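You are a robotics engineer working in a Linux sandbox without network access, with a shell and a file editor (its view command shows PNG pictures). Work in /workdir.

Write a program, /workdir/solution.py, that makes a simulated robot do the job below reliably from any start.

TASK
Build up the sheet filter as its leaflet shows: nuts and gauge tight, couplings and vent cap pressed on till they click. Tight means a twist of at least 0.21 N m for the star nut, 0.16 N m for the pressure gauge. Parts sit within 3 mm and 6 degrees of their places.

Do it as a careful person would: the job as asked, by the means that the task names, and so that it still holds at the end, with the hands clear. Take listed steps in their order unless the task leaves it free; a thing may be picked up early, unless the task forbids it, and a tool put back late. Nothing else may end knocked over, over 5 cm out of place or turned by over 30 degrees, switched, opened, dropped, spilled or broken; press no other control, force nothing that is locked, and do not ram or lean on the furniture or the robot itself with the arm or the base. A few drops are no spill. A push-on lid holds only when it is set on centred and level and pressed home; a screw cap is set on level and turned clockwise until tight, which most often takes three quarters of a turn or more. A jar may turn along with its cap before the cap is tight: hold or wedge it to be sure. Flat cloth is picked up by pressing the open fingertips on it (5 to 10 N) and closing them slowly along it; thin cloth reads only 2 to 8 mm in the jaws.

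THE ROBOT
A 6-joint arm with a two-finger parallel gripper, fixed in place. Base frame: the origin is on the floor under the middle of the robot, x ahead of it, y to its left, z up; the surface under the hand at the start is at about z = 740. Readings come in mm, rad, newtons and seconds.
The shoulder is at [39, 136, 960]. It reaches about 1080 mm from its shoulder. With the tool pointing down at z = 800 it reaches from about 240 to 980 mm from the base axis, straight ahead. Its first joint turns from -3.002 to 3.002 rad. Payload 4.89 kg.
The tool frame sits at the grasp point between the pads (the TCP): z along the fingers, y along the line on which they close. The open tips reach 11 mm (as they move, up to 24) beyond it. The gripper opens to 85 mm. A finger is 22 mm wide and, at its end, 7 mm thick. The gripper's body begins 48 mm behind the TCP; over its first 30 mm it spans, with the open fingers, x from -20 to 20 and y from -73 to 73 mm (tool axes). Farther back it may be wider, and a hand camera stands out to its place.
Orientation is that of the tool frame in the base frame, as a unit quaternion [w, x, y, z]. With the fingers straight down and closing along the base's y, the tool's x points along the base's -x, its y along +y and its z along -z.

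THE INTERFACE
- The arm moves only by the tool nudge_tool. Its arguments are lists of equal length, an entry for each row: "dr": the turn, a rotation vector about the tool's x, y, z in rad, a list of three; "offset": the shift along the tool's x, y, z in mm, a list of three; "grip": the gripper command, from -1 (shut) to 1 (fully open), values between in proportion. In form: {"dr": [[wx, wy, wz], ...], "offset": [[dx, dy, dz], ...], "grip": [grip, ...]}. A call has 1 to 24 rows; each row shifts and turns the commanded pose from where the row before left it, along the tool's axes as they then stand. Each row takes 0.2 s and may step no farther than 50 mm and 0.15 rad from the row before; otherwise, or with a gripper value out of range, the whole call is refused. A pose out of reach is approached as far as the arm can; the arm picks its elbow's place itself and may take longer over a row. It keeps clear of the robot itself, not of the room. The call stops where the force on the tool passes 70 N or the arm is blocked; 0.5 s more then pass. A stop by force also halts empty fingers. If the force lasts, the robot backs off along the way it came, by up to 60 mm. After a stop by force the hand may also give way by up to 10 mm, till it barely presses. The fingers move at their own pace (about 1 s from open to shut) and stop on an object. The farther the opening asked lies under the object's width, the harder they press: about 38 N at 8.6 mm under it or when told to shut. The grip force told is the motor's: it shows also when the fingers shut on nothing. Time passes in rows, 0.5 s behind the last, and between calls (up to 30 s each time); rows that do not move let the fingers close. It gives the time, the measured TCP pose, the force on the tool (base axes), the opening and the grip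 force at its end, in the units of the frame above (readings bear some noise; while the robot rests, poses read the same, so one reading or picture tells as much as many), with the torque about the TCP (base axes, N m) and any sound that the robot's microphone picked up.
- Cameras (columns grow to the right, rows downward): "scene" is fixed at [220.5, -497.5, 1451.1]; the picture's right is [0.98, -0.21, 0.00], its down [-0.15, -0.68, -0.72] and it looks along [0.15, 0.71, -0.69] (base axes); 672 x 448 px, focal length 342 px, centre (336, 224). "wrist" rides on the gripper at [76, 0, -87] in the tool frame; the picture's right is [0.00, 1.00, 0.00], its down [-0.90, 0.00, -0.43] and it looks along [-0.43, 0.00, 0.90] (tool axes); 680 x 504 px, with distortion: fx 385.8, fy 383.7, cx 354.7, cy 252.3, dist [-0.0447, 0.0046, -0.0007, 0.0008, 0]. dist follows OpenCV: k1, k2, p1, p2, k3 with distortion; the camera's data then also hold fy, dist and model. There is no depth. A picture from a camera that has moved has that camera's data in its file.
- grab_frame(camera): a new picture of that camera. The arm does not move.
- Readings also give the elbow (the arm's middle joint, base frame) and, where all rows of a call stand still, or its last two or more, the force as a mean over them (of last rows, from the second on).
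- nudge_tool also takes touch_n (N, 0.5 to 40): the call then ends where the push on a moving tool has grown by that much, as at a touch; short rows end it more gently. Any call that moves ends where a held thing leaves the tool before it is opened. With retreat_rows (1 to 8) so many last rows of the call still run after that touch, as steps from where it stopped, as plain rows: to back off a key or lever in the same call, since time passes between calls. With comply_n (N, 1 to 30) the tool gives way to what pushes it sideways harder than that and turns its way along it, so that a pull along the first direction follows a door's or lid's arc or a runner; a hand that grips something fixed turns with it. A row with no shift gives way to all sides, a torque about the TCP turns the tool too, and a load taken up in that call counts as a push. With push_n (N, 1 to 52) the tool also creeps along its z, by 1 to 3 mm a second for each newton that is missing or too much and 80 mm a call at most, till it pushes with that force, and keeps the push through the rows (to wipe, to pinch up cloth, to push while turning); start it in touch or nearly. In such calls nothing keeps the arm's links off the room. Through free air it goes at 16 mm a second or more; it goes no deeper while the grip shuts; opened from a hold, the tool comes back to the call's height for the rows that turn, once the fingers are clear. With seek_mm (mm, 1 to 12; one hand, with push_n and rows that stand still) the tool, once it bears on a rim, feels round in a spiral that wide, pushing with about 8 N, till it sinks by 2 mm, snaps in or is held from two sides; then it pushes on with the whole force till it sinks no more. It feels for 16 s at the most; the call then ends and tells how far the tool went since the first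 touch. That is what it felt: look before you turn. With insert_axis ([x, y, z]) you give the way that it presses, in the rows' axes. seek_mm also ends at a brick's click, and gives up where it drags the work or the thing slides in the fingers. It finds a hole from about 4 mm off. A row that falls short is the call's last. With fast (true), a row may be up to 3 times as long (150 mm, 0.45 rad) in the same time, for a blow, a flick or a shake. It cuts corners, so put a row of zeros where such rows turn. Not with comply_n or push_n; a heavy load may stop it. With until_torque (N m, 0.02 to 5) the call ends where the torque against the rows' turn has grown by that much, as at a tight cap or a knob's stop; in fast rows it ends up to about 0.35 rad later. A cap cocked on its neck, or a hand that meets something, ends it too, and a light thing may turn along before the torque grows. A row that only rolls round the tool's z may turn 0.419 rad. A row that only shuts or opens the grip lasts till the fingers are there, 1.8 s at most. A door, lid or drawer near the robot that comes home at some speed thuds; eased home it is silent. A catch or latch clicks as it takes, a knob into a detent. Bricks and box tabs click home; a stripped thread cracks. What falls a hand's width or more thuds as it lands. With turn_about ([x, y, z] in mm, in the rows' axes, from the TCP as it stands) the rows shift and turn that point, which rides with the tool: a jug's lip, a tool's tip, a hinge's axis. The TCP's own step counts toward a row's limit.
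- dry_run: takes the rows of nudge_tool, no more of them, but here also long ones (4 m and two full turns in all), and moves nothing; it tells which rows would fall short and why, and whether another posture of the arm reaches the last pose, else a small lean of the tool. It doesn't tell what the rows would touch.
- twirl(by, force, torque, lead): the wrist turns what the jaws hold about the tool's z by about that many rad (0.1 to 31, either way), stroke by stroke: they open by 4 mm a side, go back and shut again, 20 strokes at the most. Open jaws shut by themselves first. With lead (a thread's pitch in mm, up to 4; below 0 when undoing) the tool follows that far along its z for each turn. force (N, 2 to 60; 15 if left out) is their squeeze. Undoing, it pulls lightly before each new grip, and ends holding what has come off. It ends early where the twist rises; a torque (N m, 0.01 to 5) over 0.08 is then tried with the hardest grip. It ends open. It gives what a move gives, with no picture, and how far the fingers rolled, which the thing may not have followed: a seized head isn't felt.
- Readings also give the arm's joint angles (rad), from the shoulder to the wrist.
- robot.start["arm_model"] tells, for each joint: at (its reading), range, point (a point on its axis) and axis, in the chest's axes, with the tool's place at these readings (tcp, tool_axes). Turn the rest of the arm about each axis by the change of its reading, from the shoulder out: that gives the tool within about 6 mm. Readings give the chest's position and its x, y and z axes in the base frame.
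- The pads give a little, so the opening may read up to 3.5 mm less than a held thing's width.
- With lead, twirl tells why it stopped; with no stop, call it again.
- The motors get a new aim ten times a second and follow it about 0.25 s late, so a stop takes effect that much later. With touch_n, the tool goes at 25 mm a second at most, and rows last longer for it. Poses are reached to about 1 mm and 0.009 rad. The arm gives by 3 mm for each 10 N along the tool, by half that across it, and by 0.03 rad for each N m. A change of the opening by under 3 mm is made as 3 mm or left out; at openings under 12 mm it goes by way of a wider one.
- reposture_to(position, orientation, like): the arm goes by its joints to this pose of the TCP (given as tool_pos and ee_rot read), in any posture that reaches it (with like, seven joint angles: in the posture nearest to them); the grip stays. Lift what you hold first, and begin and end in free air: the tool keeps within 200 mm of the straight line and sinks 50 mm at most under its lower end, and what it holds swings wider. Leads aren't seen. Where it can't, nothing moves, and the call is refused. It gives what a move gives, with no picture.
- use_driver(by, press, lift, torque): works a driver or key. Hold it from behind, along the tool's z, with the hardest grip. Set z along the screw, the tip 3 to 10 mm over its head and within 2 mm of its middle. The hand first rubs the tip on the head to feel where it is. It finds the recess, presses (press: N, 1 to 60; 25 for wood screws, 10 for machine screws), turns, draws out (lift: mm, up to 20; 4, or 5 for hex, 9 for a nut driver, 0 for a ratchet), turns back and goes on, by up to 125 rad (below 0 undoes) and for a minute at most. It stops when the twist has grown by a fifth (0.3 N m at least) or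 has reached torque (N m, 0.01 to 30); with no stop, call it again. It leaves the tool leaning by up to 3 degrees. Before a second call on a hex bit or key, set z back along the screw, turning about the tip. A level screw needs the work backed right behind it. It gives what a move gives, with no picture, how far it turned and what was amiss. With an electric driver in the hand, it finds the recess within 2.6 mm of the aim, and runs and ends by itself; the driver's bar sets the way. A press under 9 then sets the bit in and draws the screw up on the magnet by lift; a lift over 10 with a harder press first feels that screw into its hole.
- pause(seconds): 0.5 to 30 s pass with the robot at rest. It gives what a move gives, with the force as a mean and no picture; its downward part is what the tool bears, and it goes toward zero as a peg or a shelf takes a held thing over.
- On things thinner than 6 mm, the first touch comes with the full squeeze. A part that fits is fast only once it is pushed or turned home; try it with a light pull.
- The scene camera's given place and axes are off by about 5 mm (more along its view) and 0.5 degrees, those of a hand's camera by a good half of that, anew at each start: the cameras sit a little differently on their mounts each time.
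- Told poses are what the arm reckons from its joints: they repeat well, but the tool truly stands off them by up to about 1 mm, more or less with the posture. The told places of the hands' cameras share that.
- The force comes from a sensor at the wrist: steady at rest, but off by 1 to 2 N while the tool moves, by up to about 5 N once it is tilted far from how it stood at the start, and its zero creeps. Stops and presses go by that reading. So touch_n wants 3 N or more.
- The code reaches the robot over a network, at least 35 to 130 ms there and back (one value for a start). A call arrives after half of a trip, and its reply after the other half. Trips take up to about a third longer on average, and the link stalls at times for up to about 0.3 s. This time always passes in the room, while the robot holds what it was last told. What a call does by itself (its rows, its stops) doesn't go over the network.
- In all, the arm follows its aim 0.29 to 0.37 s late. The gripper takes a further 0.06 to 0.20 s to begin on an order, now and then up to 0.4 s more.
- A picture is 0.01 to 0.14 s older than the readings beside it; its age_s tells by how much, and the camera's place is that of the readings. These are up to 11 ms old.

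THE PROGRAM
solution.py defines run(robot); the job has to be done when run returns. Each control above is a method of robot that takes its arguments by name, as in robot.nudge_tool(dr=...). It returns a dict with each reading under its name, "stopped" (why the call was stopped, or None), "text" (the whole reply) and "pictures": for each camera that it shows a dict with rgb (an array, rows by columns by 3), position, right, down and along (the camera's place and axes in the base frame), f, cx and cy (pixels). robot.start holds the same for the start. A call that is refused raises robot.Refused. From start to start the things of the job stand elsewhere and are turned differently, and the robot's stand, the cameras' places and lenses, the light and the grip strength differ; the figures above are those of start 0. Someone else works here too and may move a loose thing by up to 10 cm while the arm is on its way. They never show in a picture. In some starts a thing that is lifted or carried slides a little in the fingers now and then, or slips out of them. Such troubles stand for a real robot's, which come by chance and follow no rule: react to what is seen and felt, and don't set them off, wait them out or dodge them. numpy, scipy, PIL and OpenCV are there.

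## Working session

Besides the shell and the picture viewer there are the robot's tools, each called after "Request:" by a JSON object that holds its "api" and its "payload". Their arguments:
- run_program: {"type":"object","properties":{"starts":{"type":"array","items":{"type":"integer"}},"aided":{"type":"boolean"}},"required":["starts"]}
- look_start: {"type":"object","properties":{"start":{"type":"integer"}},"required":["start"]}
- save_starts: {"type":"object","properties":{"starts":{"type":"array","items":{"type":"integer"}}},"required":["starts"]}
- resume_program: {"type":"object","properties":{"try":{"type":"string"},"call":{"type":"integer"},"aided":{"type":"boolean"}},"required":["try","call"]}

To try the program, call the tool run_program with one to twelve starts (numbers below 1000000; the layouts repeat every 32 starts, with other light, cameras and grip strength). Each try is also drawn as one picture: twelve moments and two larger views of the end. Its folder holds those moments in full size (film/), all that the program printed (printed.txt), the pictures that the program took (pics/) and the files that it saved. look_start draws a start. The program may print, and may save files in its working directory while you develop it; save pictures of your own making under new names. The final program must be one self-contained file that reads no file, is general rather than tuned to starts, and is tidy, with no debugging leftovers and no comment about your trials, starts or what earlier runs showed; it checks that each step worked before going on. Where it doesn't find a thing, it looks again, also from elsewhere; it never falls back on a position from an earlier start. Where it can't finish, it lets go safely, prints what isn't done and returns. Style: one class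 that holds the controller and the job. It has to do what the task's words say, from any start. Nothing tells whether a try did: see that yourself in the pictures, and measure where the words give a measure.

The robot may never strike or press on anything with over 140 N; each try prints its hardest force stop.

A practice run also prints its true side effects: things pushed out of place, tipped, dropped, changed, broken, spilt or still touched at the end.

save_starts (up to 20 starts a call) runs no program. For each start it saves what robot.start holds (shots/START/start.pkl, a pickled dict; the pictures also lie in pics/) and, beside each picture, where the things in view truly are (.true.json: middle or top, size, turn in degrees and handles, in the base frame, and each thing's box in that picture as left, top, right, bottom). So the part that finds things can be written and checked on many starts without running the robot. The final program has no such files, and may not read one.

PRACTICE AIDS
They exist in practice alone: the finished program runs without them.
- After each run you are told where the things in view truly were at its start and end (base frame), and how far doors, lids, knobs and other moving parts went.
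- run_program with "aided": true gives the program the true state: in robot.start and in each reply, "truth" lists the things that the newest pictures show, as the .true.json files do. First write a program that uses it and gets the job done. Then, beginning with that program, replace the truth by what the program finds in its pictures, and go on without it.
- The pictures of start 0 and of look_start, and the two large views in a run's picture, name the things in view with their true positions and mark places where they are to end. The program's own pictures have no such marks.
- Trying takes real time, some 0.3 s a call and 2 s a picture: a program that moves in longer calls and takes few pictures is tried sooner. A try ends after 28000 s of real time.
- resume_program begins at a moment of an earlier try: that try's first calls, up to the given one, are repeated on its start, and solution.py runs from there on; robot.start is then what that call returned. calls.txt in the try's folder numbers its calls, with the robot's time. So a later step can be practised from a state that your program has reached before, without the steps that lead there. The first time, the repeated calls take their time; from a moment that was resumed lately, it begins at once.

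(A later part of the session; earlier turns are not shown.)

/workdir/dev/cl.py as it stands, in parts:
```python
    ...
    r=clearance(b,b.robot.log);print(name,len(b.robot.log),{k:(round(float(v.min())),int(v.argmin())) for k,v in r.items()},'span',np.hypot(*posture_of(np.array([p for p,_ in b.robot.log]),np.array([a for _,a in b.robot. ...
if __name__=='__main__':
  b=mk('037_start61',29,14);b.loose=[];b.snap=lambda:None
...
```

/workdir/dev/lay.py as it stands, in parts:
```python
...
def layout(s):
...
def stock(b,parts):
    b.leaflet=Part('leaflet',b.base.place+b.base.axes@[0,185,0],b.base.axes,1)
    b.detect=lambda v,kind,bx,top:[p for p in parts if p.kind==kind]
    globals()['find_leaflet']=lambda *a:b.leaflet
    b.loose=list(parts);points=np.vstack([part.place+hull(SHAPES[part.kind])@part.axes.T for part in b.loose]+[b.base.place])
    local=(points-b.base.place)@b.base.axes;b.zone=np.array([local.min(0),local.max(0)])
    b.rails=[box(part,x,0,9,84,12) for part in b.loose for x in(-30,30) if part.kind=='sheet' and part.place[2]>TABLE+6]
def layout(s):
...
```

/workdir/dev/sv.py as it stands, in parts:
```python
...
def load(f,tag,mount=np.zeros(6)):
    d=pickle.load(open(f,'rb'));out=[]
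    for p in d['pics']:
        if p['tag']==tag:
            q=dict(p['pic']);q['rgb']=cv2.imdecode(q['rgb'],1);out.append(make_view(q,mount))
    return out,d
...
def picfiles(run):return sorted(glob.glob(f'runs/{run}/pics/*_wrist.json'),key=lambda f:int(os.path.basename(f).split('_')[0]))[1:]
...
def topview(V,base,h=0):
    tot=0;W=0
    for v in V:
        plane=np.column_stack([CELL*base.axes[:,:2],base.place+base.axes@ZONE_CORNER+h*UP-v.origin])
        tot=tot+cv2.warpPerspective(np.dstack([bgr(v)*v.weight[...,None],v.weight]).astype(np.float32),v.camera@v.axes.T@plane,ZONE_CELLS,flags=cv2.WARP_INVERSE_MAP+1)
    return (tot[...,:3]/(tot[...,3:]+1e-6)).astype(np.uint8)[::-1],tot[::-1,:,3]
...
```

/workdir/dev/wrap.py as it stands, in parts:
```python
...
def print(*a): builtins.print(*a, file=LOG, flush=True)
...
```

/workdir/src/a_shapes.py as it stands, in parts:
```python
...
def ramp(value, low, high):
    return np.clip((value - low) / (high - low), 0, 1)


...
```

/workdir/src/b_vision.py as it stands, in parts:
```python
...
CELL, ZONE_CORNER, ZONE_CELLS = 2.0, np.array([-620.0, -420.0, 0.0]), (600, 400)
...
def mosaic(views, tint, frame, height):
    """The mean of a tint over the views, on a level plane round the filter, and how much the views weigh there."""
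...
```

```bash
cd /workdir; cat src/a_shapes.py; sed -n 1,140p src/b_vision.py
```

```text
"""Builds up the sheet filter as its leaflet shows. Lengths are in mm, angles in rad."""
from collections import namedtuple
from contextlib import suppress
from itertools import combinations, product

import cv2
import numpy as np
from scipy.spatial.transform import Rotation

UP = np.array([0.0, 0.0, 1.0])
TABLE = 740.0


# ---------------------------------------------------------------- geometry

def turn(rotvec):
    return Rotation.from_rotvec(rotvec).as_matrix()


def rotvec(axes):
    return Rotation.from_matrix(axes).as_rotvec()


def heading(angle):
    return np.stack([np.cos(angle), np.sin(angle), np.zeros_like(angle)], -1)


def bearing(vector):
    return np.arctan2(vector[..., 1], vector[..., 0])


def length(vector):
    return np.linalg.norm(vector, axis=-1)


def ramp(value, low, high):
    return np.clip((value - low) / (high - low), 0, 1)


def ring(x, y, z, radius, count=32, hole=False, ripple=0.0):
    """Points of a circle, or with ripple of a six-lobed star, each with the normal that leads off the face."""
    angle = (np.arange(count) + 0.5) * 2 * np.pi / count
    out = heading(angle - np.arctan2(6 * ripple * np.sin(6 * angle), radius))
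    points = [x, y, z] + (radius - ripple * np.cos(6 * angle))[:, None] * heading(angle)
    return np.hstack([points, -out if hole else out])


def oblong(x, y, z, long, wide, gap=2.5):
    """Points of a rectangle, each with the normal that leads off the face."""
    rows = []
    for out, reach, side in zip(heading(np.arange(4) * np.pi / 2), [long, wide] * 2, [wide, long] * 2):
        for along in np.linspace(2 - side / 2, side / 2 - 2, round(side / gap)):
            rows.append([*([x, y, z] + out * reach / 2 + np.cross(UP, out) * along), *out])
    return np.array(rows)


# ---------------------------------------------------------------- the parts

# A part's frame has its origin in the middle of its foot and z up, as the part sits in the filter.
# width, grip: how wide and at what height the jaws take it; bite: how far the tips go past that height;
# squeeze: how far under the width the jaws are sent; cues: (tint, radius) of the patches that give it away;
# profile: (radius, top) of each cylinder from the foot up; face: (outer radius, inner radius, height) of the edges
# seen from above; bores: (radius, height) of openings; rests: tilts in degrees in which it can lie; ripple: the
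# height of its lobes; spout: the width of a thin end by which it can also be taken; catch: how near to its seat it
# comes only once it has clicked.
Shape = namedtuple("Shape", "height width grip bite squeeze cues profile face bores rests ripple spout catch",
                   defaults=[(), (), (), (), (), 0, 0, 0])
COUPLING = Shape(44, 21, 11, 6, 9, (), [(10.4, 21), (3.3, 44)], (4.3, 3, 43.5), [(5, 0)], (0, 90), spout=11, catch=2)
SHAPES = {
    "sheet": Shape(4, 52, 2, 3.5, 3),
    "blue plate": Shape(12, 52, 6, 3.5, 9),
    "red plate": Shape(12, 52, 6, 3.5, 9),
    "cover": Shape(14, 52, 7, 3.5, 9),
    "collar": Shape(9, 19.3, 4.5, 3.5, 9, [("yellow", 9), ("dark", 4.5)], [(9.65, 9)], (9.55, 4.4, 9),
                    [(4.4, 0), (4.4, 9)], (0, 90)),
    "nut": Shape(20, 28.7, 14, 7, 9, [("black", 15), ("dark", 12)], [(9, 8), (14.8, 20)], (14, 3.8, 20),
                 [(4, 0), (4, 20)], (0, 53, 90, 180), 1.2),
    "gauge": Shape(30, 35.4, 22, 5, 9, [("white", 15)], [(10.4, 14), (17.7, 30)], (16.3, 1.45, 30),
                   [(4, 0)], (0, 64, 90, 180)),
    "vent cap": Shape(18, 16, 9, 3.5, 6, [("yellow", 9)], [(8, 18)], (7.1, 0, 16), [(4, 0)], (0, 90, 180)),
    "blue coupling": COUPLING._replace(cues=[("blue", 11)]),
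    "red coupling": COUPLING._replace(cues=[("red", 11)]),
}
FLAT_LENGTH, HOLE_SPACING = 130.0, 104.0
FLAT_RIM = oblong(0, 0, 0, FLAT_LENGTH, 52)
FLAT_FACE = np.vstack([FLAT_RIM, ring(52, 0, 0, 4.9, hole=True), ring(-52, 0, 0, 4.9, hole=True)])

# The filter's frame has its origin on the table between the rods, x from the red port's side to the blue one's,
# and y away from the manifold.
BASE_EDGES = np.vstack([oblong(0, -28, 7.2, 198, 147.3, 6), oblong(0, -74, 29.2, 147, 25, 6),
                        oblong(0, 0, 37.2, 128.8, 51, 6), ring(60, -74, 31, 12.5, 20), ring(-60, -74, 31, 12.5, 20)])
BASE_MARKS = np.vstack([ring(52, 0, 128, 3.3), ring(-52, 0, 128, 3.3), ring(60, -74, 44, 4.1, 20),
                        ring(-60, -74, 44, 4.1, 20), ring(0, -74, 39.4, 3, 12)])
BASE_BLOCKS = [(0, -28, 199, 149, 7.5), (0, 0, 129, 51, 38), (0, -74, 147, 25, 31), (0, -74, 8, 8, 40)] + [
    (side * x, *rest) for side in (1, -1) for x, *rest in (
        (52, 0, 8, 8, 128), (60, -74, 10, 10, 44), (42, -44, 7, 38, 20), (88, 34, 12, 12, 11), (88, -90, 12, 12, 11))]
# The leaflet's frame has its origin in the middle of its front edge, from which it leans back along y.
LEAFLET_BLOCKS = [(0, (y + 168) / 2, 426, 168 - y, min(1.75 * y + 16, 266)) for y in range(-2, 150, 6)] + [
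    (0, 150, 426, 96, 130)]
Part = namedtuple("Part", "kind place axes score")


def rims(shape):
    """The circles of a turned part, the top face's last."""
    rows, low = [], 0
    for radius, top in shape.profile:
        ripple = shape.ripple * (top == shape.height)
        rows += [ring(0, 0, z, radius, round(3.3 * radius), ripple=ripple) for z in (low, top)]
        low = top
    return rows


def top_face(shape, holes=True):
    """The edges that show from above."""
    if not shape.profile:
        return (FLAT_FACE if holes else FLAT_RIM) + [0, 0, shape.height, 0, 0, 0]
    outer, inner, z = shape.face
    edge = ring(0, 0, z, outer, 48, ripple=shape.ripple)
    return np.vstack([edge, ring(0, 0, z, inner, 20, hole=True)]) if holes and inner > 0 else edge


def hull(shape):
    """Points that span the part."""
    if shape.profile:
        return np.vstack(rims(shape))[::4, :3]
    return np.array(list(product(np.linspace(-65, 65, 17), np.linspace(-26, 26, 5), (0, shape.height))))


def points_of(part):
    """Points that span the part where it is."""
    return part.place + hull(SHAPES[part.kind]) @ part.axes.T


def middle_of(part):
    """The point of a part's axis at which the jaws take it."""
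    return part.place + SHAPES[part.kind].grip * part.axes[:, 2]


def in_hand(part, place, axes):
    """The part in the frame of a tool with that pose."""
    return part._replace(place=(part.place - place) @ axes, axes=axes.T @ part.axes)


def levelled(part):
    """The part set level on the table."""
    return part._replace(place=np.array([*part.place[:2], TABLE]), axes=turn(UP * bearing(part.axes[:, 0])))


def upturned(part):
    """The part with its foot where its top is."""
    return part._replace(place=part.place + SHAPES[part.kind].height * part.axes[:, 2], axes=part.axes * [1, -1, -1])


def is_on_edge(part):
    return not SHAPES[part.kind].profile and abs(part.axes[2, 1]) > 0.8


def settled(part):
    """The part as it must lie if it is nearly level, or nearly on the table."""
    if part.axes[2, 2] > 0.998:
        part = part._replace(axes=turn(UP * bearing(part.axes[:, 0])))
    aloft = points_of(part)[:, 2].min() - TABLE
    return part._replace(place=part.place - aloft * UP) if aloft < 2.5 else part


# ---------------------------------------------------------------- pictures

View = namedtuple("View", "origin axes camera soft tints weight")
Fit = namedtuple("Fit", "place axes hits mount")
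CELL, ZONE_CORNER, ZONE_CELLS = 2.0, np.array([-620.0, -420.0, 0.0]), (600, 400)


def tints(rgb):
    """How much each pixel looks red, blue, yellow, white, black and dark, in 64ths, against the table's wood."""
    log = np.log(cv2.GaussianBlur(rgb, (0, 0), 0.6) + 12)
    colour = np.stack([log[..., 0] - log[..., 1], log[..., 1] - log[..., 2], log[..., 1]], -1)
    wood = colour[(np.abs(colour[..., :2] - 0.2).max(-1) < 0.12) & (colour[..., 2] > 4.2)]
    wood = np.median(wood, 0) if len(wood) > 5000 else np.float32([0.2, 0.2, 4.9])
    warm, gold, light = np.moveaxis(colour - wood, -1, 0)
    blue = ramp(-warm - gold, 0.55, 0.75)
    grey = ramp(-warm - gold, 0.12, 0.25) * (1 - blue)
    found = {"red": ramp(warm - np.maximum(gold, 0), 0.17, 0.35), "blue": blue,
             "yellow": ramp(gold - 0.5 * np.maximum(warm, 0), 0.12, 0.3), "white": grey * ramp(light, -0.2, 0.1),
             "black": np.maximum(grey * ramp(-light, -0.1, 0.2), ramp(-light, 0.8, 1.2)), "dark": 5.7 - log.max(-1)}
    return {name: np.uint8(np.clip(64 * image + 0.5, 0, 255)) for name, image in found.items()}


def shade(view, tint):
    return view.tints[tint] / np.float32(64)


def make_view(picture, mount):
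    """A wrist picture without its distortion; weight is zero on the open fingers and toward the horizon."""
    size = picture["rgb"].shape[1::-1]
    fx, fy = picture["f"], picture.get("fy", picture["f"])
    camera = np.array([[fx, 0, picture["cx"]], [0, fy, picture["cy"]], [0, 0, 1]])
    maps = cv2.initUndistortRectifyMap(camera, np.array(picture.get("dist", np.zeros(5)), float), None, camera, size,
                                       cv2.CV_32FC1)
    rgb = cv2.remap(picture["rgb"], *maps, cv2.INTER_CUBIC, borderMode=cv2.BORDER_REPLICATE).astype(np.float32)
    axes = np.column_stack([picture["right"], picture["down"], picture["along"]])
    rays = np.dstack([*np.meshgrid(*map(np.arange, size)), np.ones(size[::-1])]) @ np.linalg.inv(camera).T
    weight = ramp(-(rays @ axes[2]) / length(rays), 0.35, 0.6) * ((rays[..., 1] < 0.12) | (np.abs(rays[..., 0]) < 0.28))
    view = View(np.array(picture["position"], float), axes, camera, np.sqrt(rgb + 4), tints(rgb), np.float32(weight))
    return remount(view, mount)


def remount(view, mount):
    return view._replace(origin=view.origin + view.axes @ mount[:3], axes=view.axes @ turn(mount[3:6]))


def project(view, points):
    local = (points - view.origin) @ view.axes @ view.camera.T
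    return np.clip(local[..., :2] / np.maximum(local[..., 2:], 1.0), -5000, 5000)


def unproject(view, pixel, height):
    ray = view.axes @ np.linalg.solve(view.camera, [*pixel, 1])
    return view.origin + ray * (height - view.origin[2]) / min(ray[2], -1e-3)


def lookup(image, pixels, how=cv2.INTER_LINEAR):
    rows = np.float32(pixels).reshape(-1, pixels.shape[-2], 2)
    return cv2.remap(image, rows, None, how).reshape(pixels.shape[:-1] + image.shape[2:])


def best_views(views, place, radius, count=3):
    """The views that show the place and most of what is round it, the fullest and sharpest first."""
    around = place + ring(0, 0, 0, radius, 12)[:, :3]
    shown = np.array([lookup(view.weight, project(view, around)).mean() for view in views])
    merit = shown ** 3 / [length(view.origin - place) for view in views]
    return [views[k] for k in np.argsort(-merit)[:count] if shown[k] > 0.7]


def mosaic(views, tint, frame, height):
    """The mean of a tint over the views, on a level plane round the filter, and how much the views weigh there."""
    total, corner = 0, frame.place + frame.axes @ ZONE_CORNER + height * UP
    for view in views:
        plane = np.column_stack([CELL * frame.axes[:, :2], corner - view.origin])
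        total += cv2.warpPerspective(cv2.merge([shade(view, tint) * view.weight, view.weight]),
                                     view.camera @ view.axes.T @ plane, ZONE_CELLS, flags=cv2.WARP_INVERSE_MAP + 1)
    return total[..., 0] / (total[..., 1] + 1e-9), total[..., 1]


def patches(views, tint, radius, frame, top):
    """Places up to a height at which the views agree on a round patch of the tint, the clearest first."""
    heights, contrast = np.arange(4.0, top, 4.0), []
    for height in heights:
        mean, weight = mosaic(views, tint, frame, height)
        seen = np.float32(weight > 0.05)
        inner, outer = (cv2.GaussianBlur(mean * seen, (0, 0), blur) / (cv2.GaussianBlur(seen, (0, 0), blur) + 1e-6)
                        for blur in (0.5 * radius / CELL, 1.4 * radius / CELL))
        contrast.append((inner - outer) * ramp(weight, 0.7, 1.4) - 0.0005 * height)
    best, level = np.max(contrast, 0), np.argmax(contrast, 0)
    rows, columns = np.nonzero((best > 0.11) & (best == cv2.dilate(best, np.ones((int(radius) // 2 * 2 + 3,) * 2))))
    local = ZONE_CORNER + np.column_stack([CELL * columns, CELL * rows, heights[level[rows, columns]]])
    return (frame.place + local @ frame.axes.T)[np.argsort(-best[rows, columns])]


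def find_edges(view, points, tangents, normals, span):
    """Pixels of the first clear edge met along each normal, the normals in the picture, and which were found."""
    at = project(view, points)
    along = project(view, points + tangents) - at
    across = along[:, ::-1] * [1, -1] / (length(along)[:, None] + 1e-9)
    scale = np.sum((project(view, points + normals) - at) * across, 1)
    across *= np.sign(scale)[:, None]
    reach = np.clip(np.abs(scale) * span, 2.0, 30.0)
    steps = np.arange(-reach.max() - 1, reach.max() + 1.01, 0.25)
    line = at[:, None] + steps[None, :, None] * across[:, None]
    beside = across[:, None, ::-1] * [1, -1]
    profile = sum(lookup(view.soft, line + k * beside, cv2.INTER_CUBIC) for k in (-1, 0, 1)) / 3
    slope = length(np.gradient(cv2.GaussianBlur(profile, (13, 1), 2.0), axis=1)) * 4
    middle = slope[:, 1:-1] * (np.abs(steps[1:-1]) <= reach[:, None])
    peak = (middle >= slope[:, :-2]) & (middle > slope[:, 2:]) & (middle > 0.3)
    peak &= middle >= 0.4 * (middle * peak).max(1, keepdims=True)
    i, k = np.arange(len(at)), peak.argmax(1) + 1
    left, top, right = slope[i, k - 1], slope[i, k], slope[i, k + 1]
    shift = steps[k] + 0.125 * np.clip((left - right) / np.minimum(left - 2 * top + right, -1e-6), -1, 1)
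    inside = np.all((at > 4) & (at < np.array(view.weight.shape[::-1]) - 5), 1)
    return at + shift[:, None] * across, across, peak.any(1) & inside


def solve(residual, x, spread, scale):
    """Robust Gauss-Newton fit of x, which the given spreads hold near zero."""
    for _ in range(4):
        r = residual(x)
        jacobian = np.column_stack([(residual(x + step) - r) * 1e3 for step in np.diag(spread * 1e-3)])
        weight = 1 / (1 + (r / scale) ** 2) ** 2
        normal = jacobian.T @ (jacobian * weight[:, None]) + np.eye(len(x))
        x = x - spread * np.linalg.solve(normal, jacobian.T @ (r * weight) + x / spread)
    return x


def fit_outline(views, outline, place, axes, spread, spans):
    """Lays an outline on the pictures' edges, looking as far as each span in turn. As far as spread lets each, it
    fits the shift (3), the turn (3), the outline's growth and, if spread goes on, the camera's mount (6)."""
    spread = np.array(spread, float) + 1e-6
    x = np.zeros(len(spread))

    def posed(x):
        turned = axes @ turn(x[3:6])
        normals = outline[:, 3:] @ turned.T
        return place + axes @ x[:3] + outline[:, :3] @ turned.T + x[6] * normals, turned[:, 2], normals
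```

```bash
cd /workdir; export OMP_NUM_THREADS=1 OPENBLAS_NUM_THREADS=1; cat > dev/sur.py <<'E'
from dev.lay import *
def survey_files(run):
    fs=picfiles(run);out=[]
    for f in fs:
        q=json.load(open(f))
        if q['position'][2]<1100:break
        out.append(f)
    return out
def runs_by_layout():
    R={}
    for d in sorted(glob.glob('runs/0[2-9]*_start*')):
        run=os.path.basename(d);s=int(run.split('start')[1])
        if os.path.isdir(d+'/pics') and len(picfiles(run))>24 and len(survey_files(run))>=14:R.setdefault(s%32,[]).append(run)
    return R
if __name__=='__main__':
    R=runs_by_layout();print({k:v[-2:] for k,v in sorted(R.items())},len(R))
    tiles={}
    for s in sorted(R):
        b,parts=layout(s);stock(b,parts)
        V=[pic(f) for f in survey_files(R[s][-1])]
        im,w=topview(V,b.base,10);im=im.copy()
        for x in b.zone[:,0]:
            c=int((x-ZONE_CORNER[0])/CELL);cv2.line(im,(c,0),(c,399),(0,255,0),1)
        for y in b.zone[:,1]:
            c=399-int((y-ZONE_CORNER[1])/CELL);cv2.line(im,(0,c),(599,c),(0,255,0),1)
        cv2.putText(im,f'{s} {R[s][-1]}',(5,20),0,.6,(0,255,255),2);tiles[s]=im
        cv2.imwrite(f'/tmp/top{s}.png',im)
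E
time python -m dev.sur
```

```text
{0: ['028_start0', '034_start64'], 1: ['037_start65', '042_start65'], 2: ['028_start2', '034_start66'], 3: ['029_start3', '037_start67'], 4: ['030_start4', '037_start68'], 5: ['028_start5', '034_start69'], 6: ['028_start6', '034_start70'], 7: ['042_start103', '042_start7'], 8: ['034_start72', '043_start200'], 9: ['042_start73', '043_start201'], 10: ['037_start74', '043_start202'], 11: ['034_start75', '043_start203'], 12: ['037_start76', '043_start204'], 13: ['037_start77', '043_start205'], 14: ['042_start46', '043_start206'], 15: ['039_start79', '043_start207'], 16: ['033_start48', '043_start208'], 17: ['042_start81', '044_start209'], 18: ['039_start82', '044_start210'], 19: ['033_start51', '044_start211'], 20: ['039_start84', '044_start212'], 21: ['033_start53', '044_start213'], 22: ['034_start86', '044_start214'], 23: ['033_start55', '044_start215'], 24: ['033_start56', '044_start216'], 25: ['039_start89', '044_start217'], 26: ['028_start26', '034_start90'], 27: ['033_start59'], 28: ['033_start60'], 29: ['037_start93', '039_start125'], 30: ['029_start30', '039_start94'], 31: ['033_start63']} 32
real	1m9.439s
user	1m7.535s
sys	0m1.573s
```

```bash
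cd /workdir; python - <<'E'
import cv2,numpy as np
for k in range(2):
    T=[cv2.resize(cv2.imread(f'/tmp/top{s}.png'),(480,320),interpolation=cv2.INTER_AREA) for s in range(16*k,16*k+16)]
    cv2.imwrite(f'/tmp/tops{k}.png',np.vstack([np.hstack(T[i*4:i*4+4]) for i in range(4)]))
E
```

```text
(no output)
```

View /tmp/tops0.png

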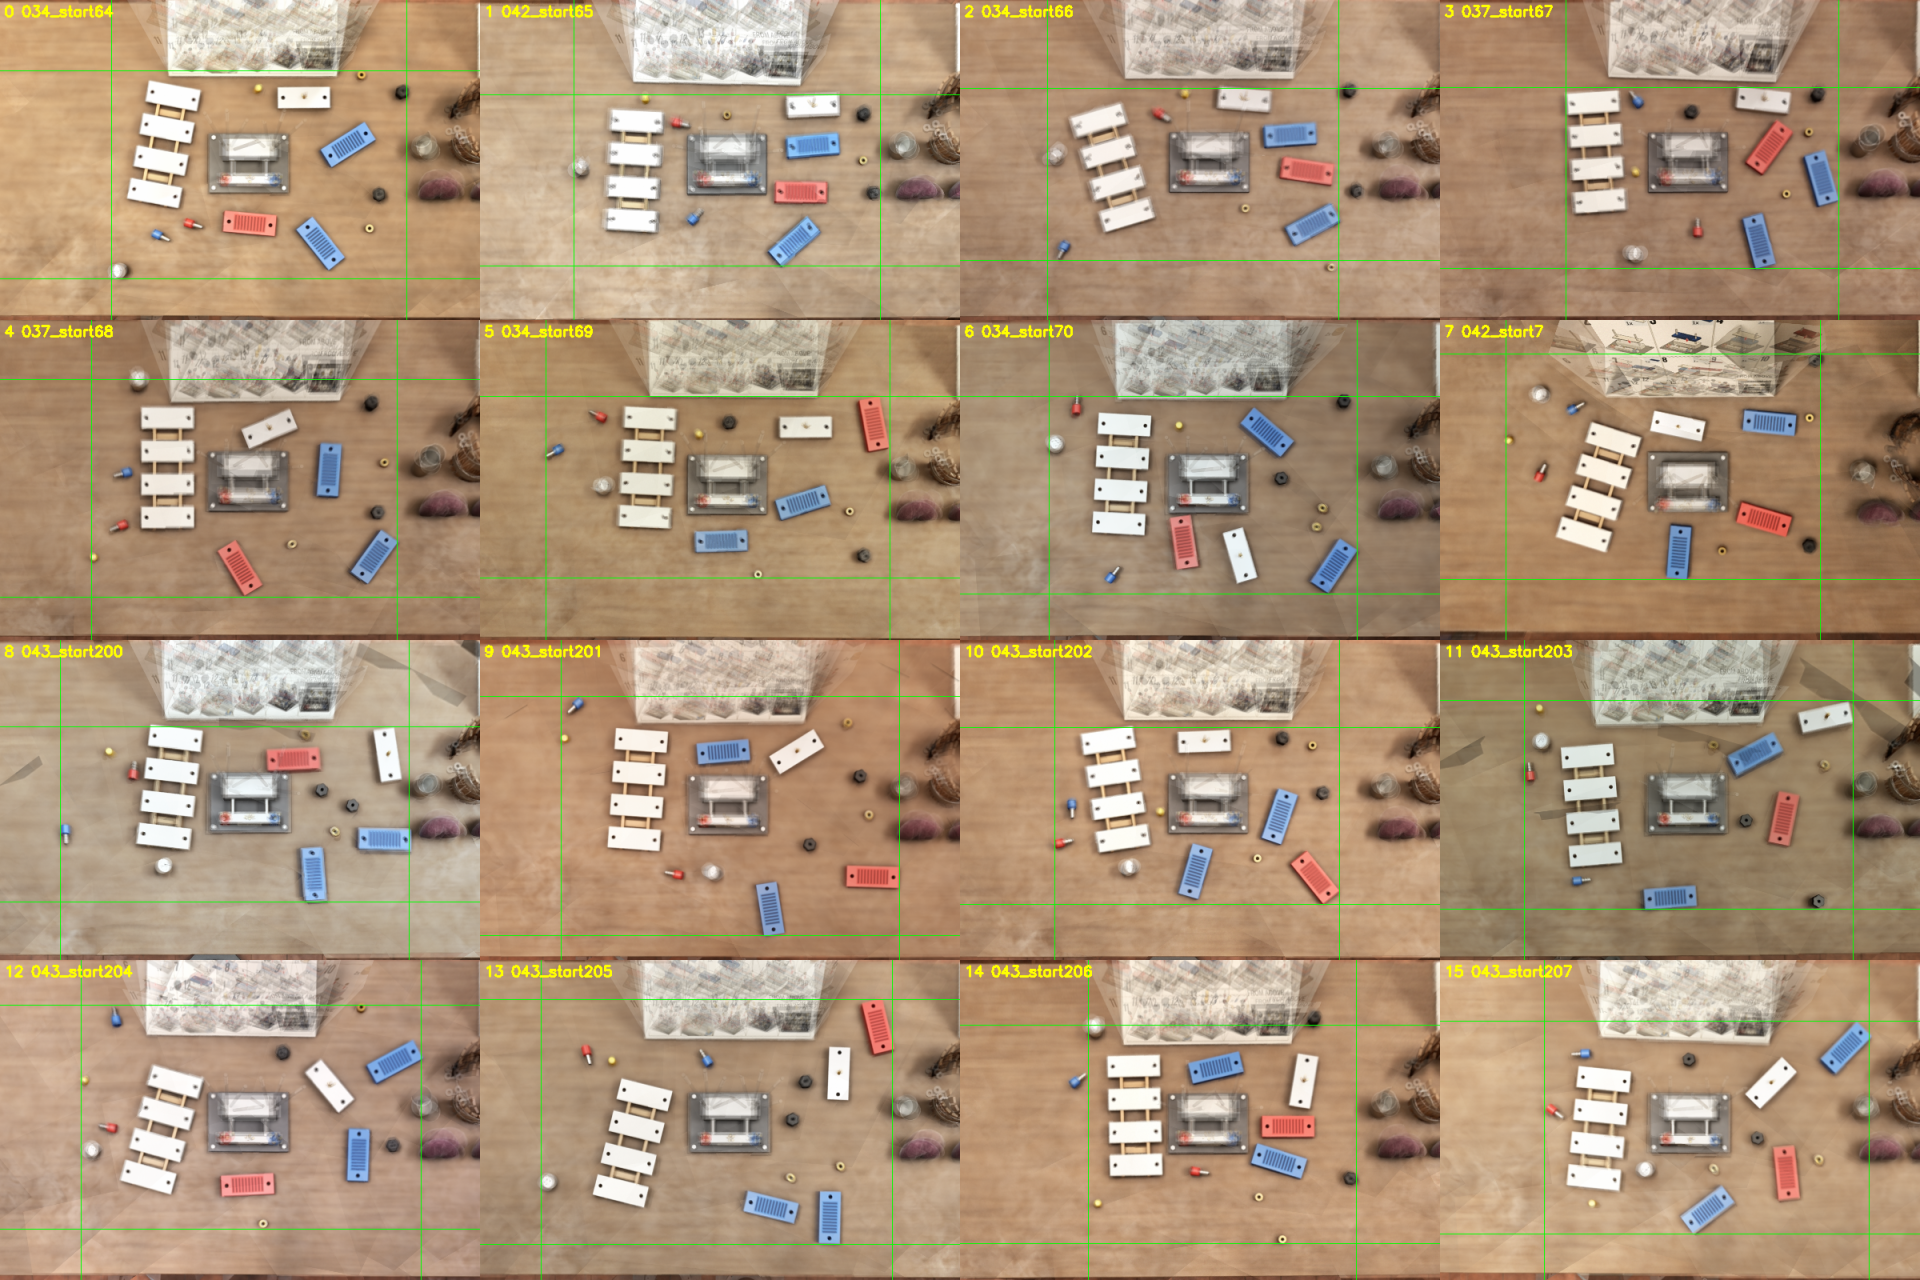

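View /tmp/tops1.png

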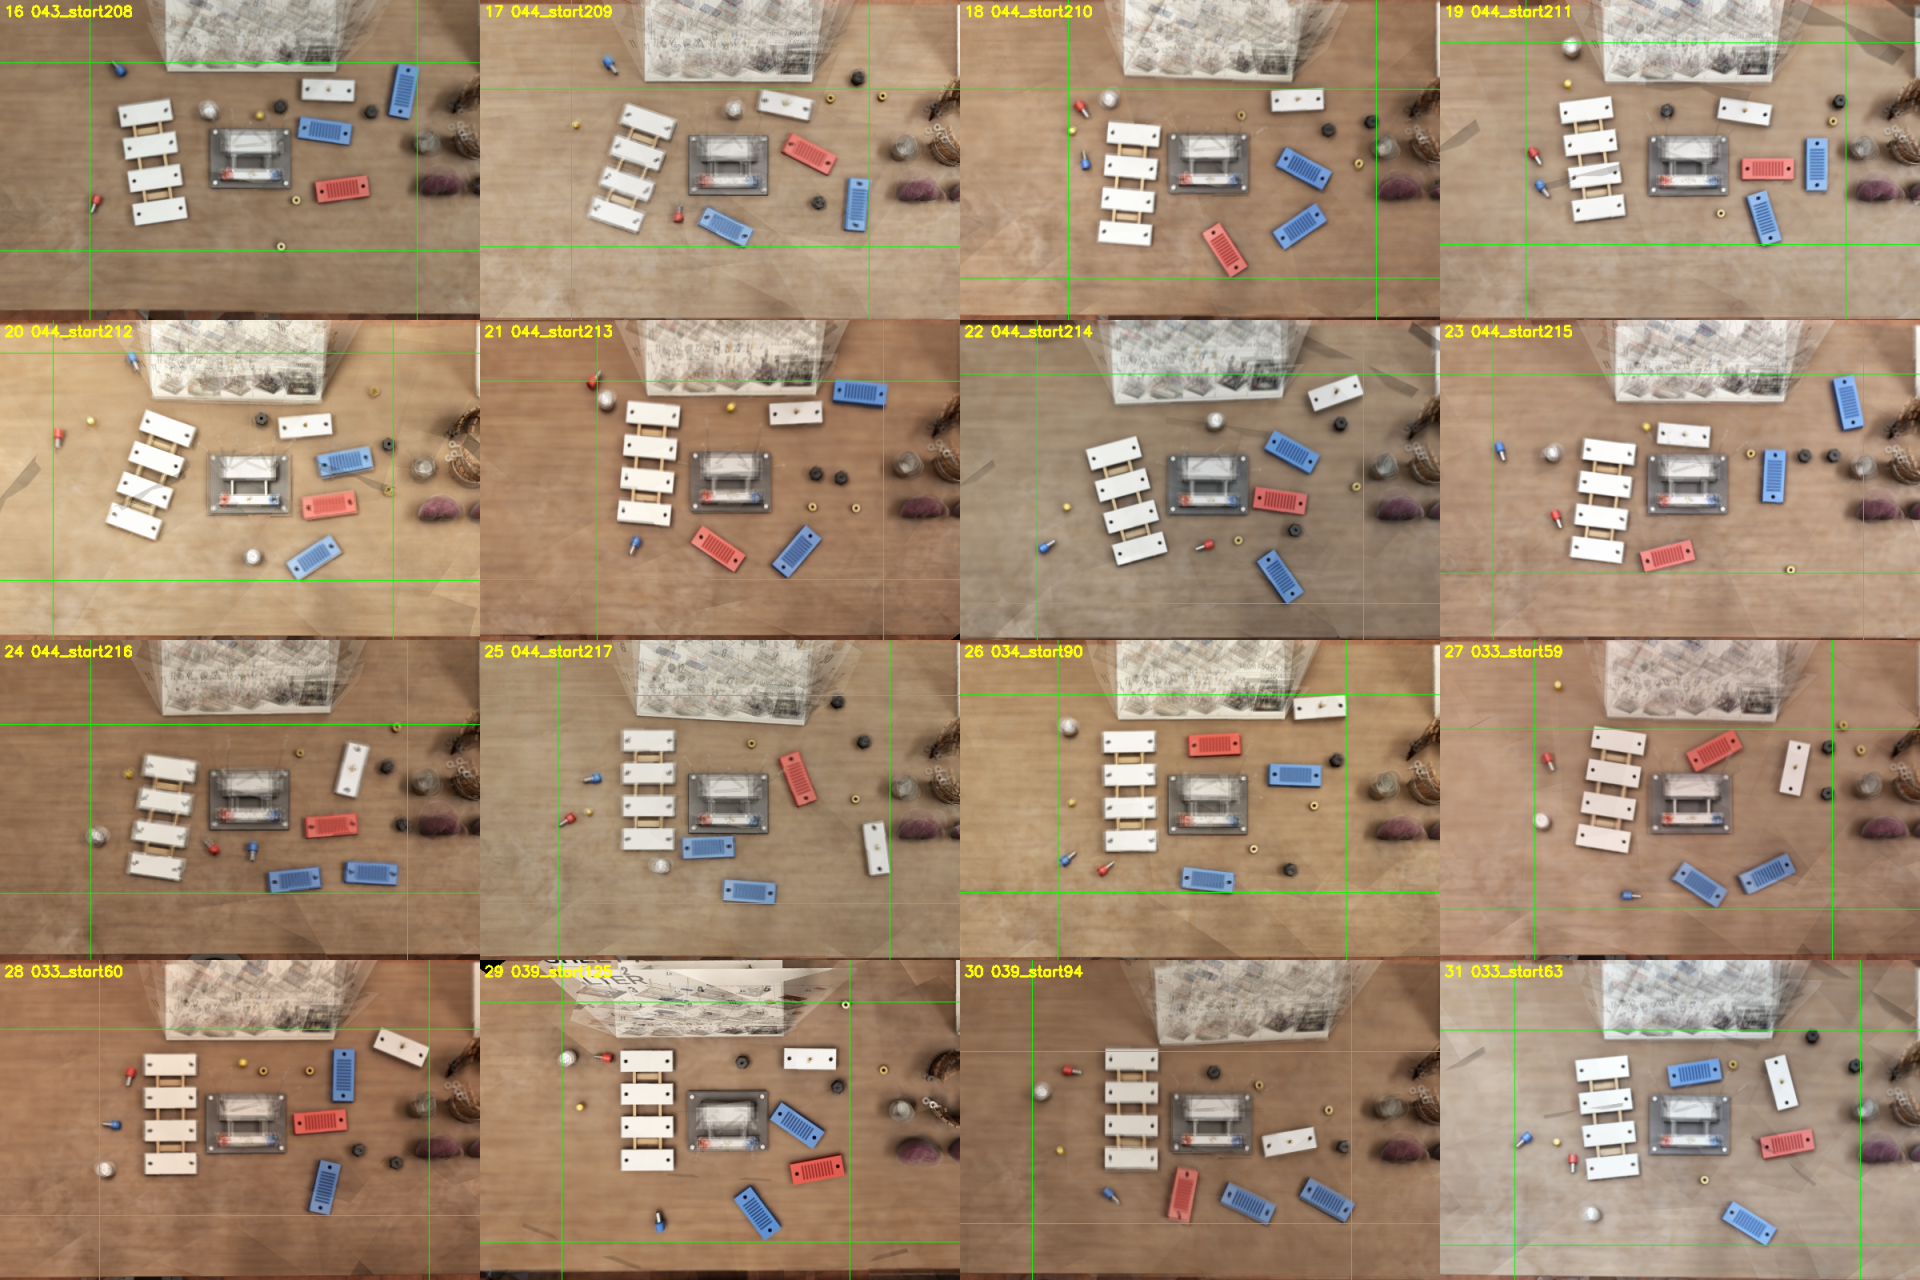

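```bash
cd /workdir; export OMP_NUM_THREADS=1 OPENBLAS_NUM_THREADS=1; cat dev/ed.py; sed -n 140,420p src/b_vision.py
```

```text
A,V,C,J='src/a_shapes.py','src/b_vision.py','src/c_arm.py','src/d_job.py'
def sub(f,a,b):
    s=open(f).read();assert s.count(a)==1,(f,a[:60],s.count(a));open(f,'w').write(s.replace(a,b))
def between(f,a,b,new):
    s=open(f).read();i=s.index(a);j=s.index(b,i);open(f,'w').write(s[:i]+new+s[j:])

    def mounted(x):
        return [remount(view, x[7:]) for view in views] if len(x) > 7 else views

    def residual(x):
        points = posed(x)[0]
        return np.concatenate([np.sum((project(view, points) - edges) * across, 1) * clear
                               for view, (edges, across, clear) in zip(mounted(x), found)])

    for span in spans:
        points, up, normals = posed(x)
        found = [find_edges(view, points, np.cross(up, normals), normals, span) for view in mounted(x)]
        x = solve(residual, x, spread, max(0.8, 0.6 * span * views[0].camera[0, 0] / length(place - views[0].origin)))
    hits = np.concatenate([clear for _, _, clear in found]) & (np.abs(residual(x)) < 1.0)
    return Fit(place + axes @ x[:3], axes @ turn(x[3:6]), hits.mean(), x[7:])


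def edge_field(soft):
    """Per pixel the doubled direction of the colour's change as a complex number, of size 1 on a clear edge."""
    soft = cv2.GaussianBlur(soft, (0, 0), 0.8)
    change = cv2.Sobel(soft, -1, 1, 0, scale=1 / 8) + 1j * cv2.Sobel(soft, -1, 0, 1, scale=1 / 8)
    strength = np.sum(np.abs(change) ** 2, -1)
    return np.sum(change ** 2, -1) / (cv2.dilate(strength, np.ones((3, 3))) + 0.1)


def edge_marks(view, points, tangents):
    """The pixels of edge points, and the factors that turn the edge field there into agreement."""
    at = project(view, points)
    along = (project(view, points + tangents) - at) @ [1, 1j]
    return at, -(np.conj(along) / (np.abs(along) + 1e-9)) ** 2


def find_base(view):
    """The filter's frame from its red and blue disc, or None."""
    discs = []
    for tint in ("red", "blue"):
        _, _, stats, middles = cv2.connectedComponentsWithStats(np.uint8(shade(view, tint) * view.weight > 0.4))
        areas = stats[:, cv2.CC_STAT_AREA]
        discs.append([unproject(view, middle, TABLE + 31) for middle in middles[(areas > 30) & (areas < 2500)]])
    fits = []
    for red, blue in product(*discs):
        if abs(length(blue - red) - 120) < 14:
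            axes = turn(UP * bearing(blue - red))
            fits.append(fit_outline([view], BASE_EDGES, (red + blue) / 2 - axes @ [0, -74, 31], axes,
                                    [8, 8, 4, 0, 0, 0.08, 0.3], (12, 7, 4, 2)))
    return max((fit for fit in fits if fit.hits > 0.5), key=lambda fit: fit.hits, default=None)


def find_leaflet(views, frame):
    """The middle of the leaflet's front edge on the table, and its axes."""
    white, weight = mosaic(views, "white", frame, 0)
    best, cells = None, np.dstack([*np.meshgrid(*[np.arange(-115, 116)] * 2), np.zeros((231, 231))])
    for angle in np.radians(np.arange(-6, 6.1, 1)):
        local = turn(UP * angle)
        columns, rows, _ = np.moveaxis(cells @ local, -1, 0)
        inner = (np.abs(columns) < 105) & (rows > 0) & (rows < 8)
        outer = (np.abs(columns) < 113) & (rows > -4) & (rows < 8)
        score = cv2.filter2D(white * (weight > 0.3), -1, np.float32(2.5 * inner - 1.5 * outer) / inner.sum())
        row, column = np.unravel_index(score.argmax(), score.shape)
        if best is None or score.max() > best.score:
            place = frame.place + frame.axes @ (ZONE_CORNER + [CELL * column, CELL * row, 0])
            best = Part("leaflet", place, frame.axes @ local, score.max())
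    return best


def dark_spots(view, count=80):
    """The rays to the clearest small dark spots of a picture, each so long that it sinks by 1."""
    spots = 0
    for blur in (2, 3.2, 5):
        dark = cv2.GaussianBlur(shade(view, "dark"), (0, 0), blur)
        xx, yy, xy = (cv2.Sobel(dark, -1, *order, scale=blur ** 2 / 4) for order in ((2, 0), (0, 2), (1, 1)))
        spots = np.maximum(spots, -(xx + yy) / 2 - np.hypot((xx - yy) / 2, xy))
    rows, columns = np.nonzero((spots > 0.02) & (spots == cv2.dilate(spots, np.ones((9, 9)))) & (view.weight > 0))
    rays = np.column_stack([columns, rows, np.ones(len(rows))]) @ (view.axes @ np.linalg.inv(view.camera)).T
    return (rays / -rays[:, 2:])[np.argsort(-spots[rows, columns])[:count]]


def is_facing(normal, sight):
    return np.vecdot(normal, sight) > 0.35 * length(sight)


def guess_faces(view, top):
    """Poses of a flat part's face, up to a height, that put its holes on two dark spots and its rim on edges."""
    field = edge_field(cv2.GaussianBlur(view.soft, (0, 0), 3))
    field, rim, guesses = cv2.merge([field.real, -field.imag]), FLAT_RIM[::3], []
    pitch, roll = np.radians(np.arange(-48, 49, 6)), np.radians(np.arange(-90, 91, 10))[:, None]
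    rise, run = HOLE_SPACING * np.sin(pitch), HOLE_SPACING * np.cos(pitch)
    for a, b in combinations(dark_spots(view), 2):
        along, aside = b @ (b - a) / length(b - a), np.cross(b, b - a)[2] / length(b - a)
        depth = (rise * along + np.sqrt(np.maximum(run ** 2 - (rise * aside) ** 2, 0))) / length(b - a)
        holes = view.origin + np.array([depth[:, None] * a, (depth - rise)[:, None] * b])
        holes = holes[:, (holes[..., 2].min(0) > TABLE - 8) & (holes[..., 2].max(0) < TABLE + top), None]
        if not holes.size:
            continue
        places, x = holes.mean(0), (holes[1] - holes[0]) / length(holes[1] - holes[0])[..., None]
        level = heading(bearing(x) + np.pi / 2)
        y = level * np.cos(roll) + np.cross(x, level) * np.sin(roll)
        frames = np.stack(np.broadcast_arrays(x, y, np.cross(x, y)), -2)
        at, factor = edge_marks(view, places[:, None] + rim[:, :3] @ frames, np.cross(UP, rim[:, 3:]) @ frames)
        agreement = np.vecdot(lookup(field, at), np.stack([factor.real, factor.imag], -1)).mean(-1)
        agreement *= is_facing(frames[..., 2, :], view.origin - places)
        i, j = np.unravel_index(agreement.argmax(), agreement.shape)
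        guesses.append(Part("face", places[i, 0], frames[i, j].T, agreement[i, j]))
    return sorted((guess for guess in guesses if guess.score > 0.3), key=lambda guess: -guess.score)[:8]


def find_flats(views, top):
    """Sheets, plates and the cover, level or leaning, as far as two views or more show their face."""
    found = []
    for view in views:
        for guess in guess_faces(view, top):
            if any(length(guess.place - part.place) < 25 and part.score > 0.85 for part in found):
                continue
            fit = fit_outline([view], FLAT_FACE, guess.place, guess.axes, [5, 5, 15, 0.25, 0.15, 0.05, 0.3],
                              (7, 5, 3, 2, 1))
            facing = [other for other in views if is_facing(fit.axes[:, 2], other.origin - fit.place)]
            seen = best_views(facing, fit.place, 45)
            if len(seen) < 2 or fit.hits < 0.45:
                continue
            fit = fit_outline(seen, FLAT_FACE, fit.place, fit.axes, [3, 3, 4, 0.15, 0.05, 0.03, 0.3], (4, 2.5, 1.5, 1))
            kind = flat_kind(seen, fit)
            if fit.hits > 0.6:
                found.append(settled(Part(kind, fit.place - SHAPES[kind].height * fit.axes[:, 2], fit.axes, fit.hits)))
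    return found


def flat_kind(views, fit):
    """Plates tell by their colour, the cover by its nipple."""
    face = fit.place + oblong(0, 0, 0, 80, 40, 8)[:, :3] @ fit.axes.T
    for tint in ("blue", "red"):
        if np.mean([lookup(shade(view, tint), project(view, face)) for view in views]) > 0.3:
            return tint + " plate"
    nipple = fit.place + np.vstack([ring(0, 0, z, 3, 8) for z in (2, 6, 10)])[:, :3] @ fit.axes.T
    contrast = [length(lookup(view.soft, project(view, nipple)) - np.median(lookup(view.soft, project(view, face)), 0))
                for view in views]
    return "cover" if np.mean(contrast) > 2.5 else "sheet"


def close_up(view, place):
    """The view turned toward a place and scaled to 0.7 mm a pixel there, with its edge field as the picture."""
    along = (place - view.origin) / length(place - view.origin)
    axes = view.axes @ Rotation.align_vectors([along @ view.axes], [UP])[0].as_matrix()
    focal = length(place - view.origin) / 0.7
    camera = np.array([[focal, 0, 70], [0, focal, 70], [0, 0, 1]])
    soft = cv2.warpPerspective(view.soft, camera @ axes.T @ view.axes @ np.linalg.inv(view.camera), (141, 141),
                               flags=cv2.INTER_CUBIC, borderMode=cv2.BORDER_REPLICATE)
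    return view._replace(axes=axes, camera=camera, soft=edge_field(soft))


def seen_edges(shape, circles, eye):
    """The points and tangents of a turned part's rims and flanks that show broadside from eye, in the part's frame."""
    rows = [np.hstack([circles[:, :3], np.cross(UP, circles[:, 3:])])]
    radii, tops = np.array(shape.profile).T
    for radius, low, top in zip(radii, [0, *tops], tops):
        for flank in radius * heading(bearing(eye) + np.array([-1, 1]) * np.arccos(min(radius / length(eye[:2]), 1))):
            rows.append([[*flank[:2], z, *UP] for z in np.arange(low + 1, top, 1.8)])
    rows = np.vstack(rows)
    ray = rows[:, None, :3] + np.arange(1.5, 40, 1.5)[:, None] * eye / length(eye)
    solid = np.array([0, *(radii - 0.4), 0])
    solid[-2] -= shape.ripple
    hidden = length(ray[..., :2]) < solid[np.searchsorted([0.2, *(tops - 0.2)], ray[..., 2])]
    return np.hsplit(rows[~hidden.any(1) & (abs(rows[:, 3:] @ eye) < 0.8 * length(eye))], 2)


def match_turned(views, kind, place, floors):
    """The pose near a place, out of those in which a turned part can lie, that explains the most edges. Edges that
    all run one way count for nothing."""
    shape = SHAPES[kind]
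    middle, place = shape.grip * UP, np.array([*place[:2], max(place[2] - 3, TABLE + 10)])
    circles = np.vstack(rims(shape) + [ring(0, 0, z, radius, 14) for radius, z in shape.bores])
    crops = [close_up(view, place) for view in views]
    windows = [np.lib.stride_tricks.sliding_window_view(crop.soft, (41, 41)) for crop in crops]
    places = place + np.stack(np.meshgrid(*[np.arange(-9.6, 9.7, 0.8)] * 2, np.arange(-11, 11.1)), -1).reshape(-1, 3)
    shifts = [np.clip(np.rint(project(crop, places)).astype(int) - 50, 0, 40) for crop in crops]
    above_floor = places[:, 2] - TABLE - lift_needed(places[:, None] * [1, 1, 0] + TABLE * UP, 0, floors, 0)
    best, most = None, -np.inf
    for tilt in shape.rests:
        yaws = np.arange(0, 360, 10) if tilt % 180 else np.arange(0, 60 if shape.ripple else 1, 10)
        for yaw in yaws:
            axes = Rotation.from_euler("ZYZ", [yaw, tilt, 30], degrees=True).as_matrix()
            total, count = 0, 0
            for crop, window, shift in zip(crops, windows, shifts):
                points, tangents = seen_edges(shape, circles, (crop.origin - place) @ axes + middle)
                at, factor = edge_marks(crop, place + (points - middle) @ axes.T, tangents @ axes.T)
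                columns, rows = np.clip(np.rint(at).astype(int) - 20, 0, 100).T
                factor -= factor.mean()
                total += np.tensordot(factor, window[rows, columns], 1).real[shift[:, 1], shift[:, 0]]
                count += np.vdot(factor, factor).real
            aloft = above_floor + ((hull(shape) - middle) @ axes[2]).min()
            merit = (total / count - 0.08 * ramp(aloft, 1.5, 3) - (aloft < -1.5 - shape.ripple) - 0.2) * np.sqrt(count)
            k = merit.argmax()
            if merit[k] > most:
                most = merit[k]
                best = Part(kind, places[k] - axes @ middle, axes, total[k] / count - 2 / np.sqrt(count))
    return best


def find_turned(views, kind, place, boxes):
    """The turned part near a place, scored by its edges and its colour, if two views show the place."""
    shape, seen = SHAPES[kind], best_views(views, place, 18)
    if len(seen) < 2:
        return None
    part = match_turned(seen, kind, place, [block for block in boxes if min(block[2:4]) > 5.5])
    body = middle_of(part) + np.array(list(product((-0.22, 0, 0.22), repeat=3))) * shape.width
    colour = max(np.mean(lookup(shade(view, shape.cues[0][0]), project(view, body))) for view in seen)
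    return settled(part._replace(score=part.score + 0.2 * min(colour, 0.6)))
```

```bash
cd /workdir; export OMP_NUM_THREADS=1 OPENBLAS_NUM_THREADS=1; cat > dev/t.py <<'E'
from dev.ed import *
sub(V,'''    """How much each pixel looks red, blue, yellow, white, black and dark, in 64ths, against the table's wood."""''',
'''    """How much each pixel looks red, blue, yellow, white, black, dark and at all unlike the table's wood, in 64ths."""''')
sub(V,'''"dark": 5.7 - log.max(-1)}''','''"dark": 5.7 - log.max(-1),
             "odd": np.maximum(ramp(np.hypot(warm, gold), 0.07, 0.13), ramp(-light, 0.5, 0.8))}''')
E
python -m dev.t
cat > dev/sur2.py <<'E'
from dev.sur import *
R=runs_by_layout()
for s in sorted(R):
    if s not in (0,3,7,8,11,13,16,20,22,23,29,31):continue
    b,parts=layout(s);stock(b,parts)
    V=[pic(f) for f in survey_files(R[s][-1])]
    M=[mosaic(V,'odd',b.base,h) for h in (20,40,60)]
    im=np.dstack([m*(w>0.5) for m,w in M])[::-1]
    im=(np.clip(im,0,1)*255).astype(np.uint8).copy()
    cv2.putText(im,f'{s} {R[s][-1]}',(5,20),0,.6,(0,255,255),2)
    cv2.imwrite(f'/tmp/odd{s}.png',im)
T=[cv2.imread(f'/tmp/odd{s}.png') for s in (0,3,7,8,11,13,16,20,22,23,29,31)]
cv2.imwrite('/tmp/odds.png',np.vstack([np.hstack(T[i*3:i*3+3]) for i in range(4)]))
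E
time python -m dev.sur2
```

```text
real	0m26.482s
user	0m27.324s
sys	0m0.785s
```

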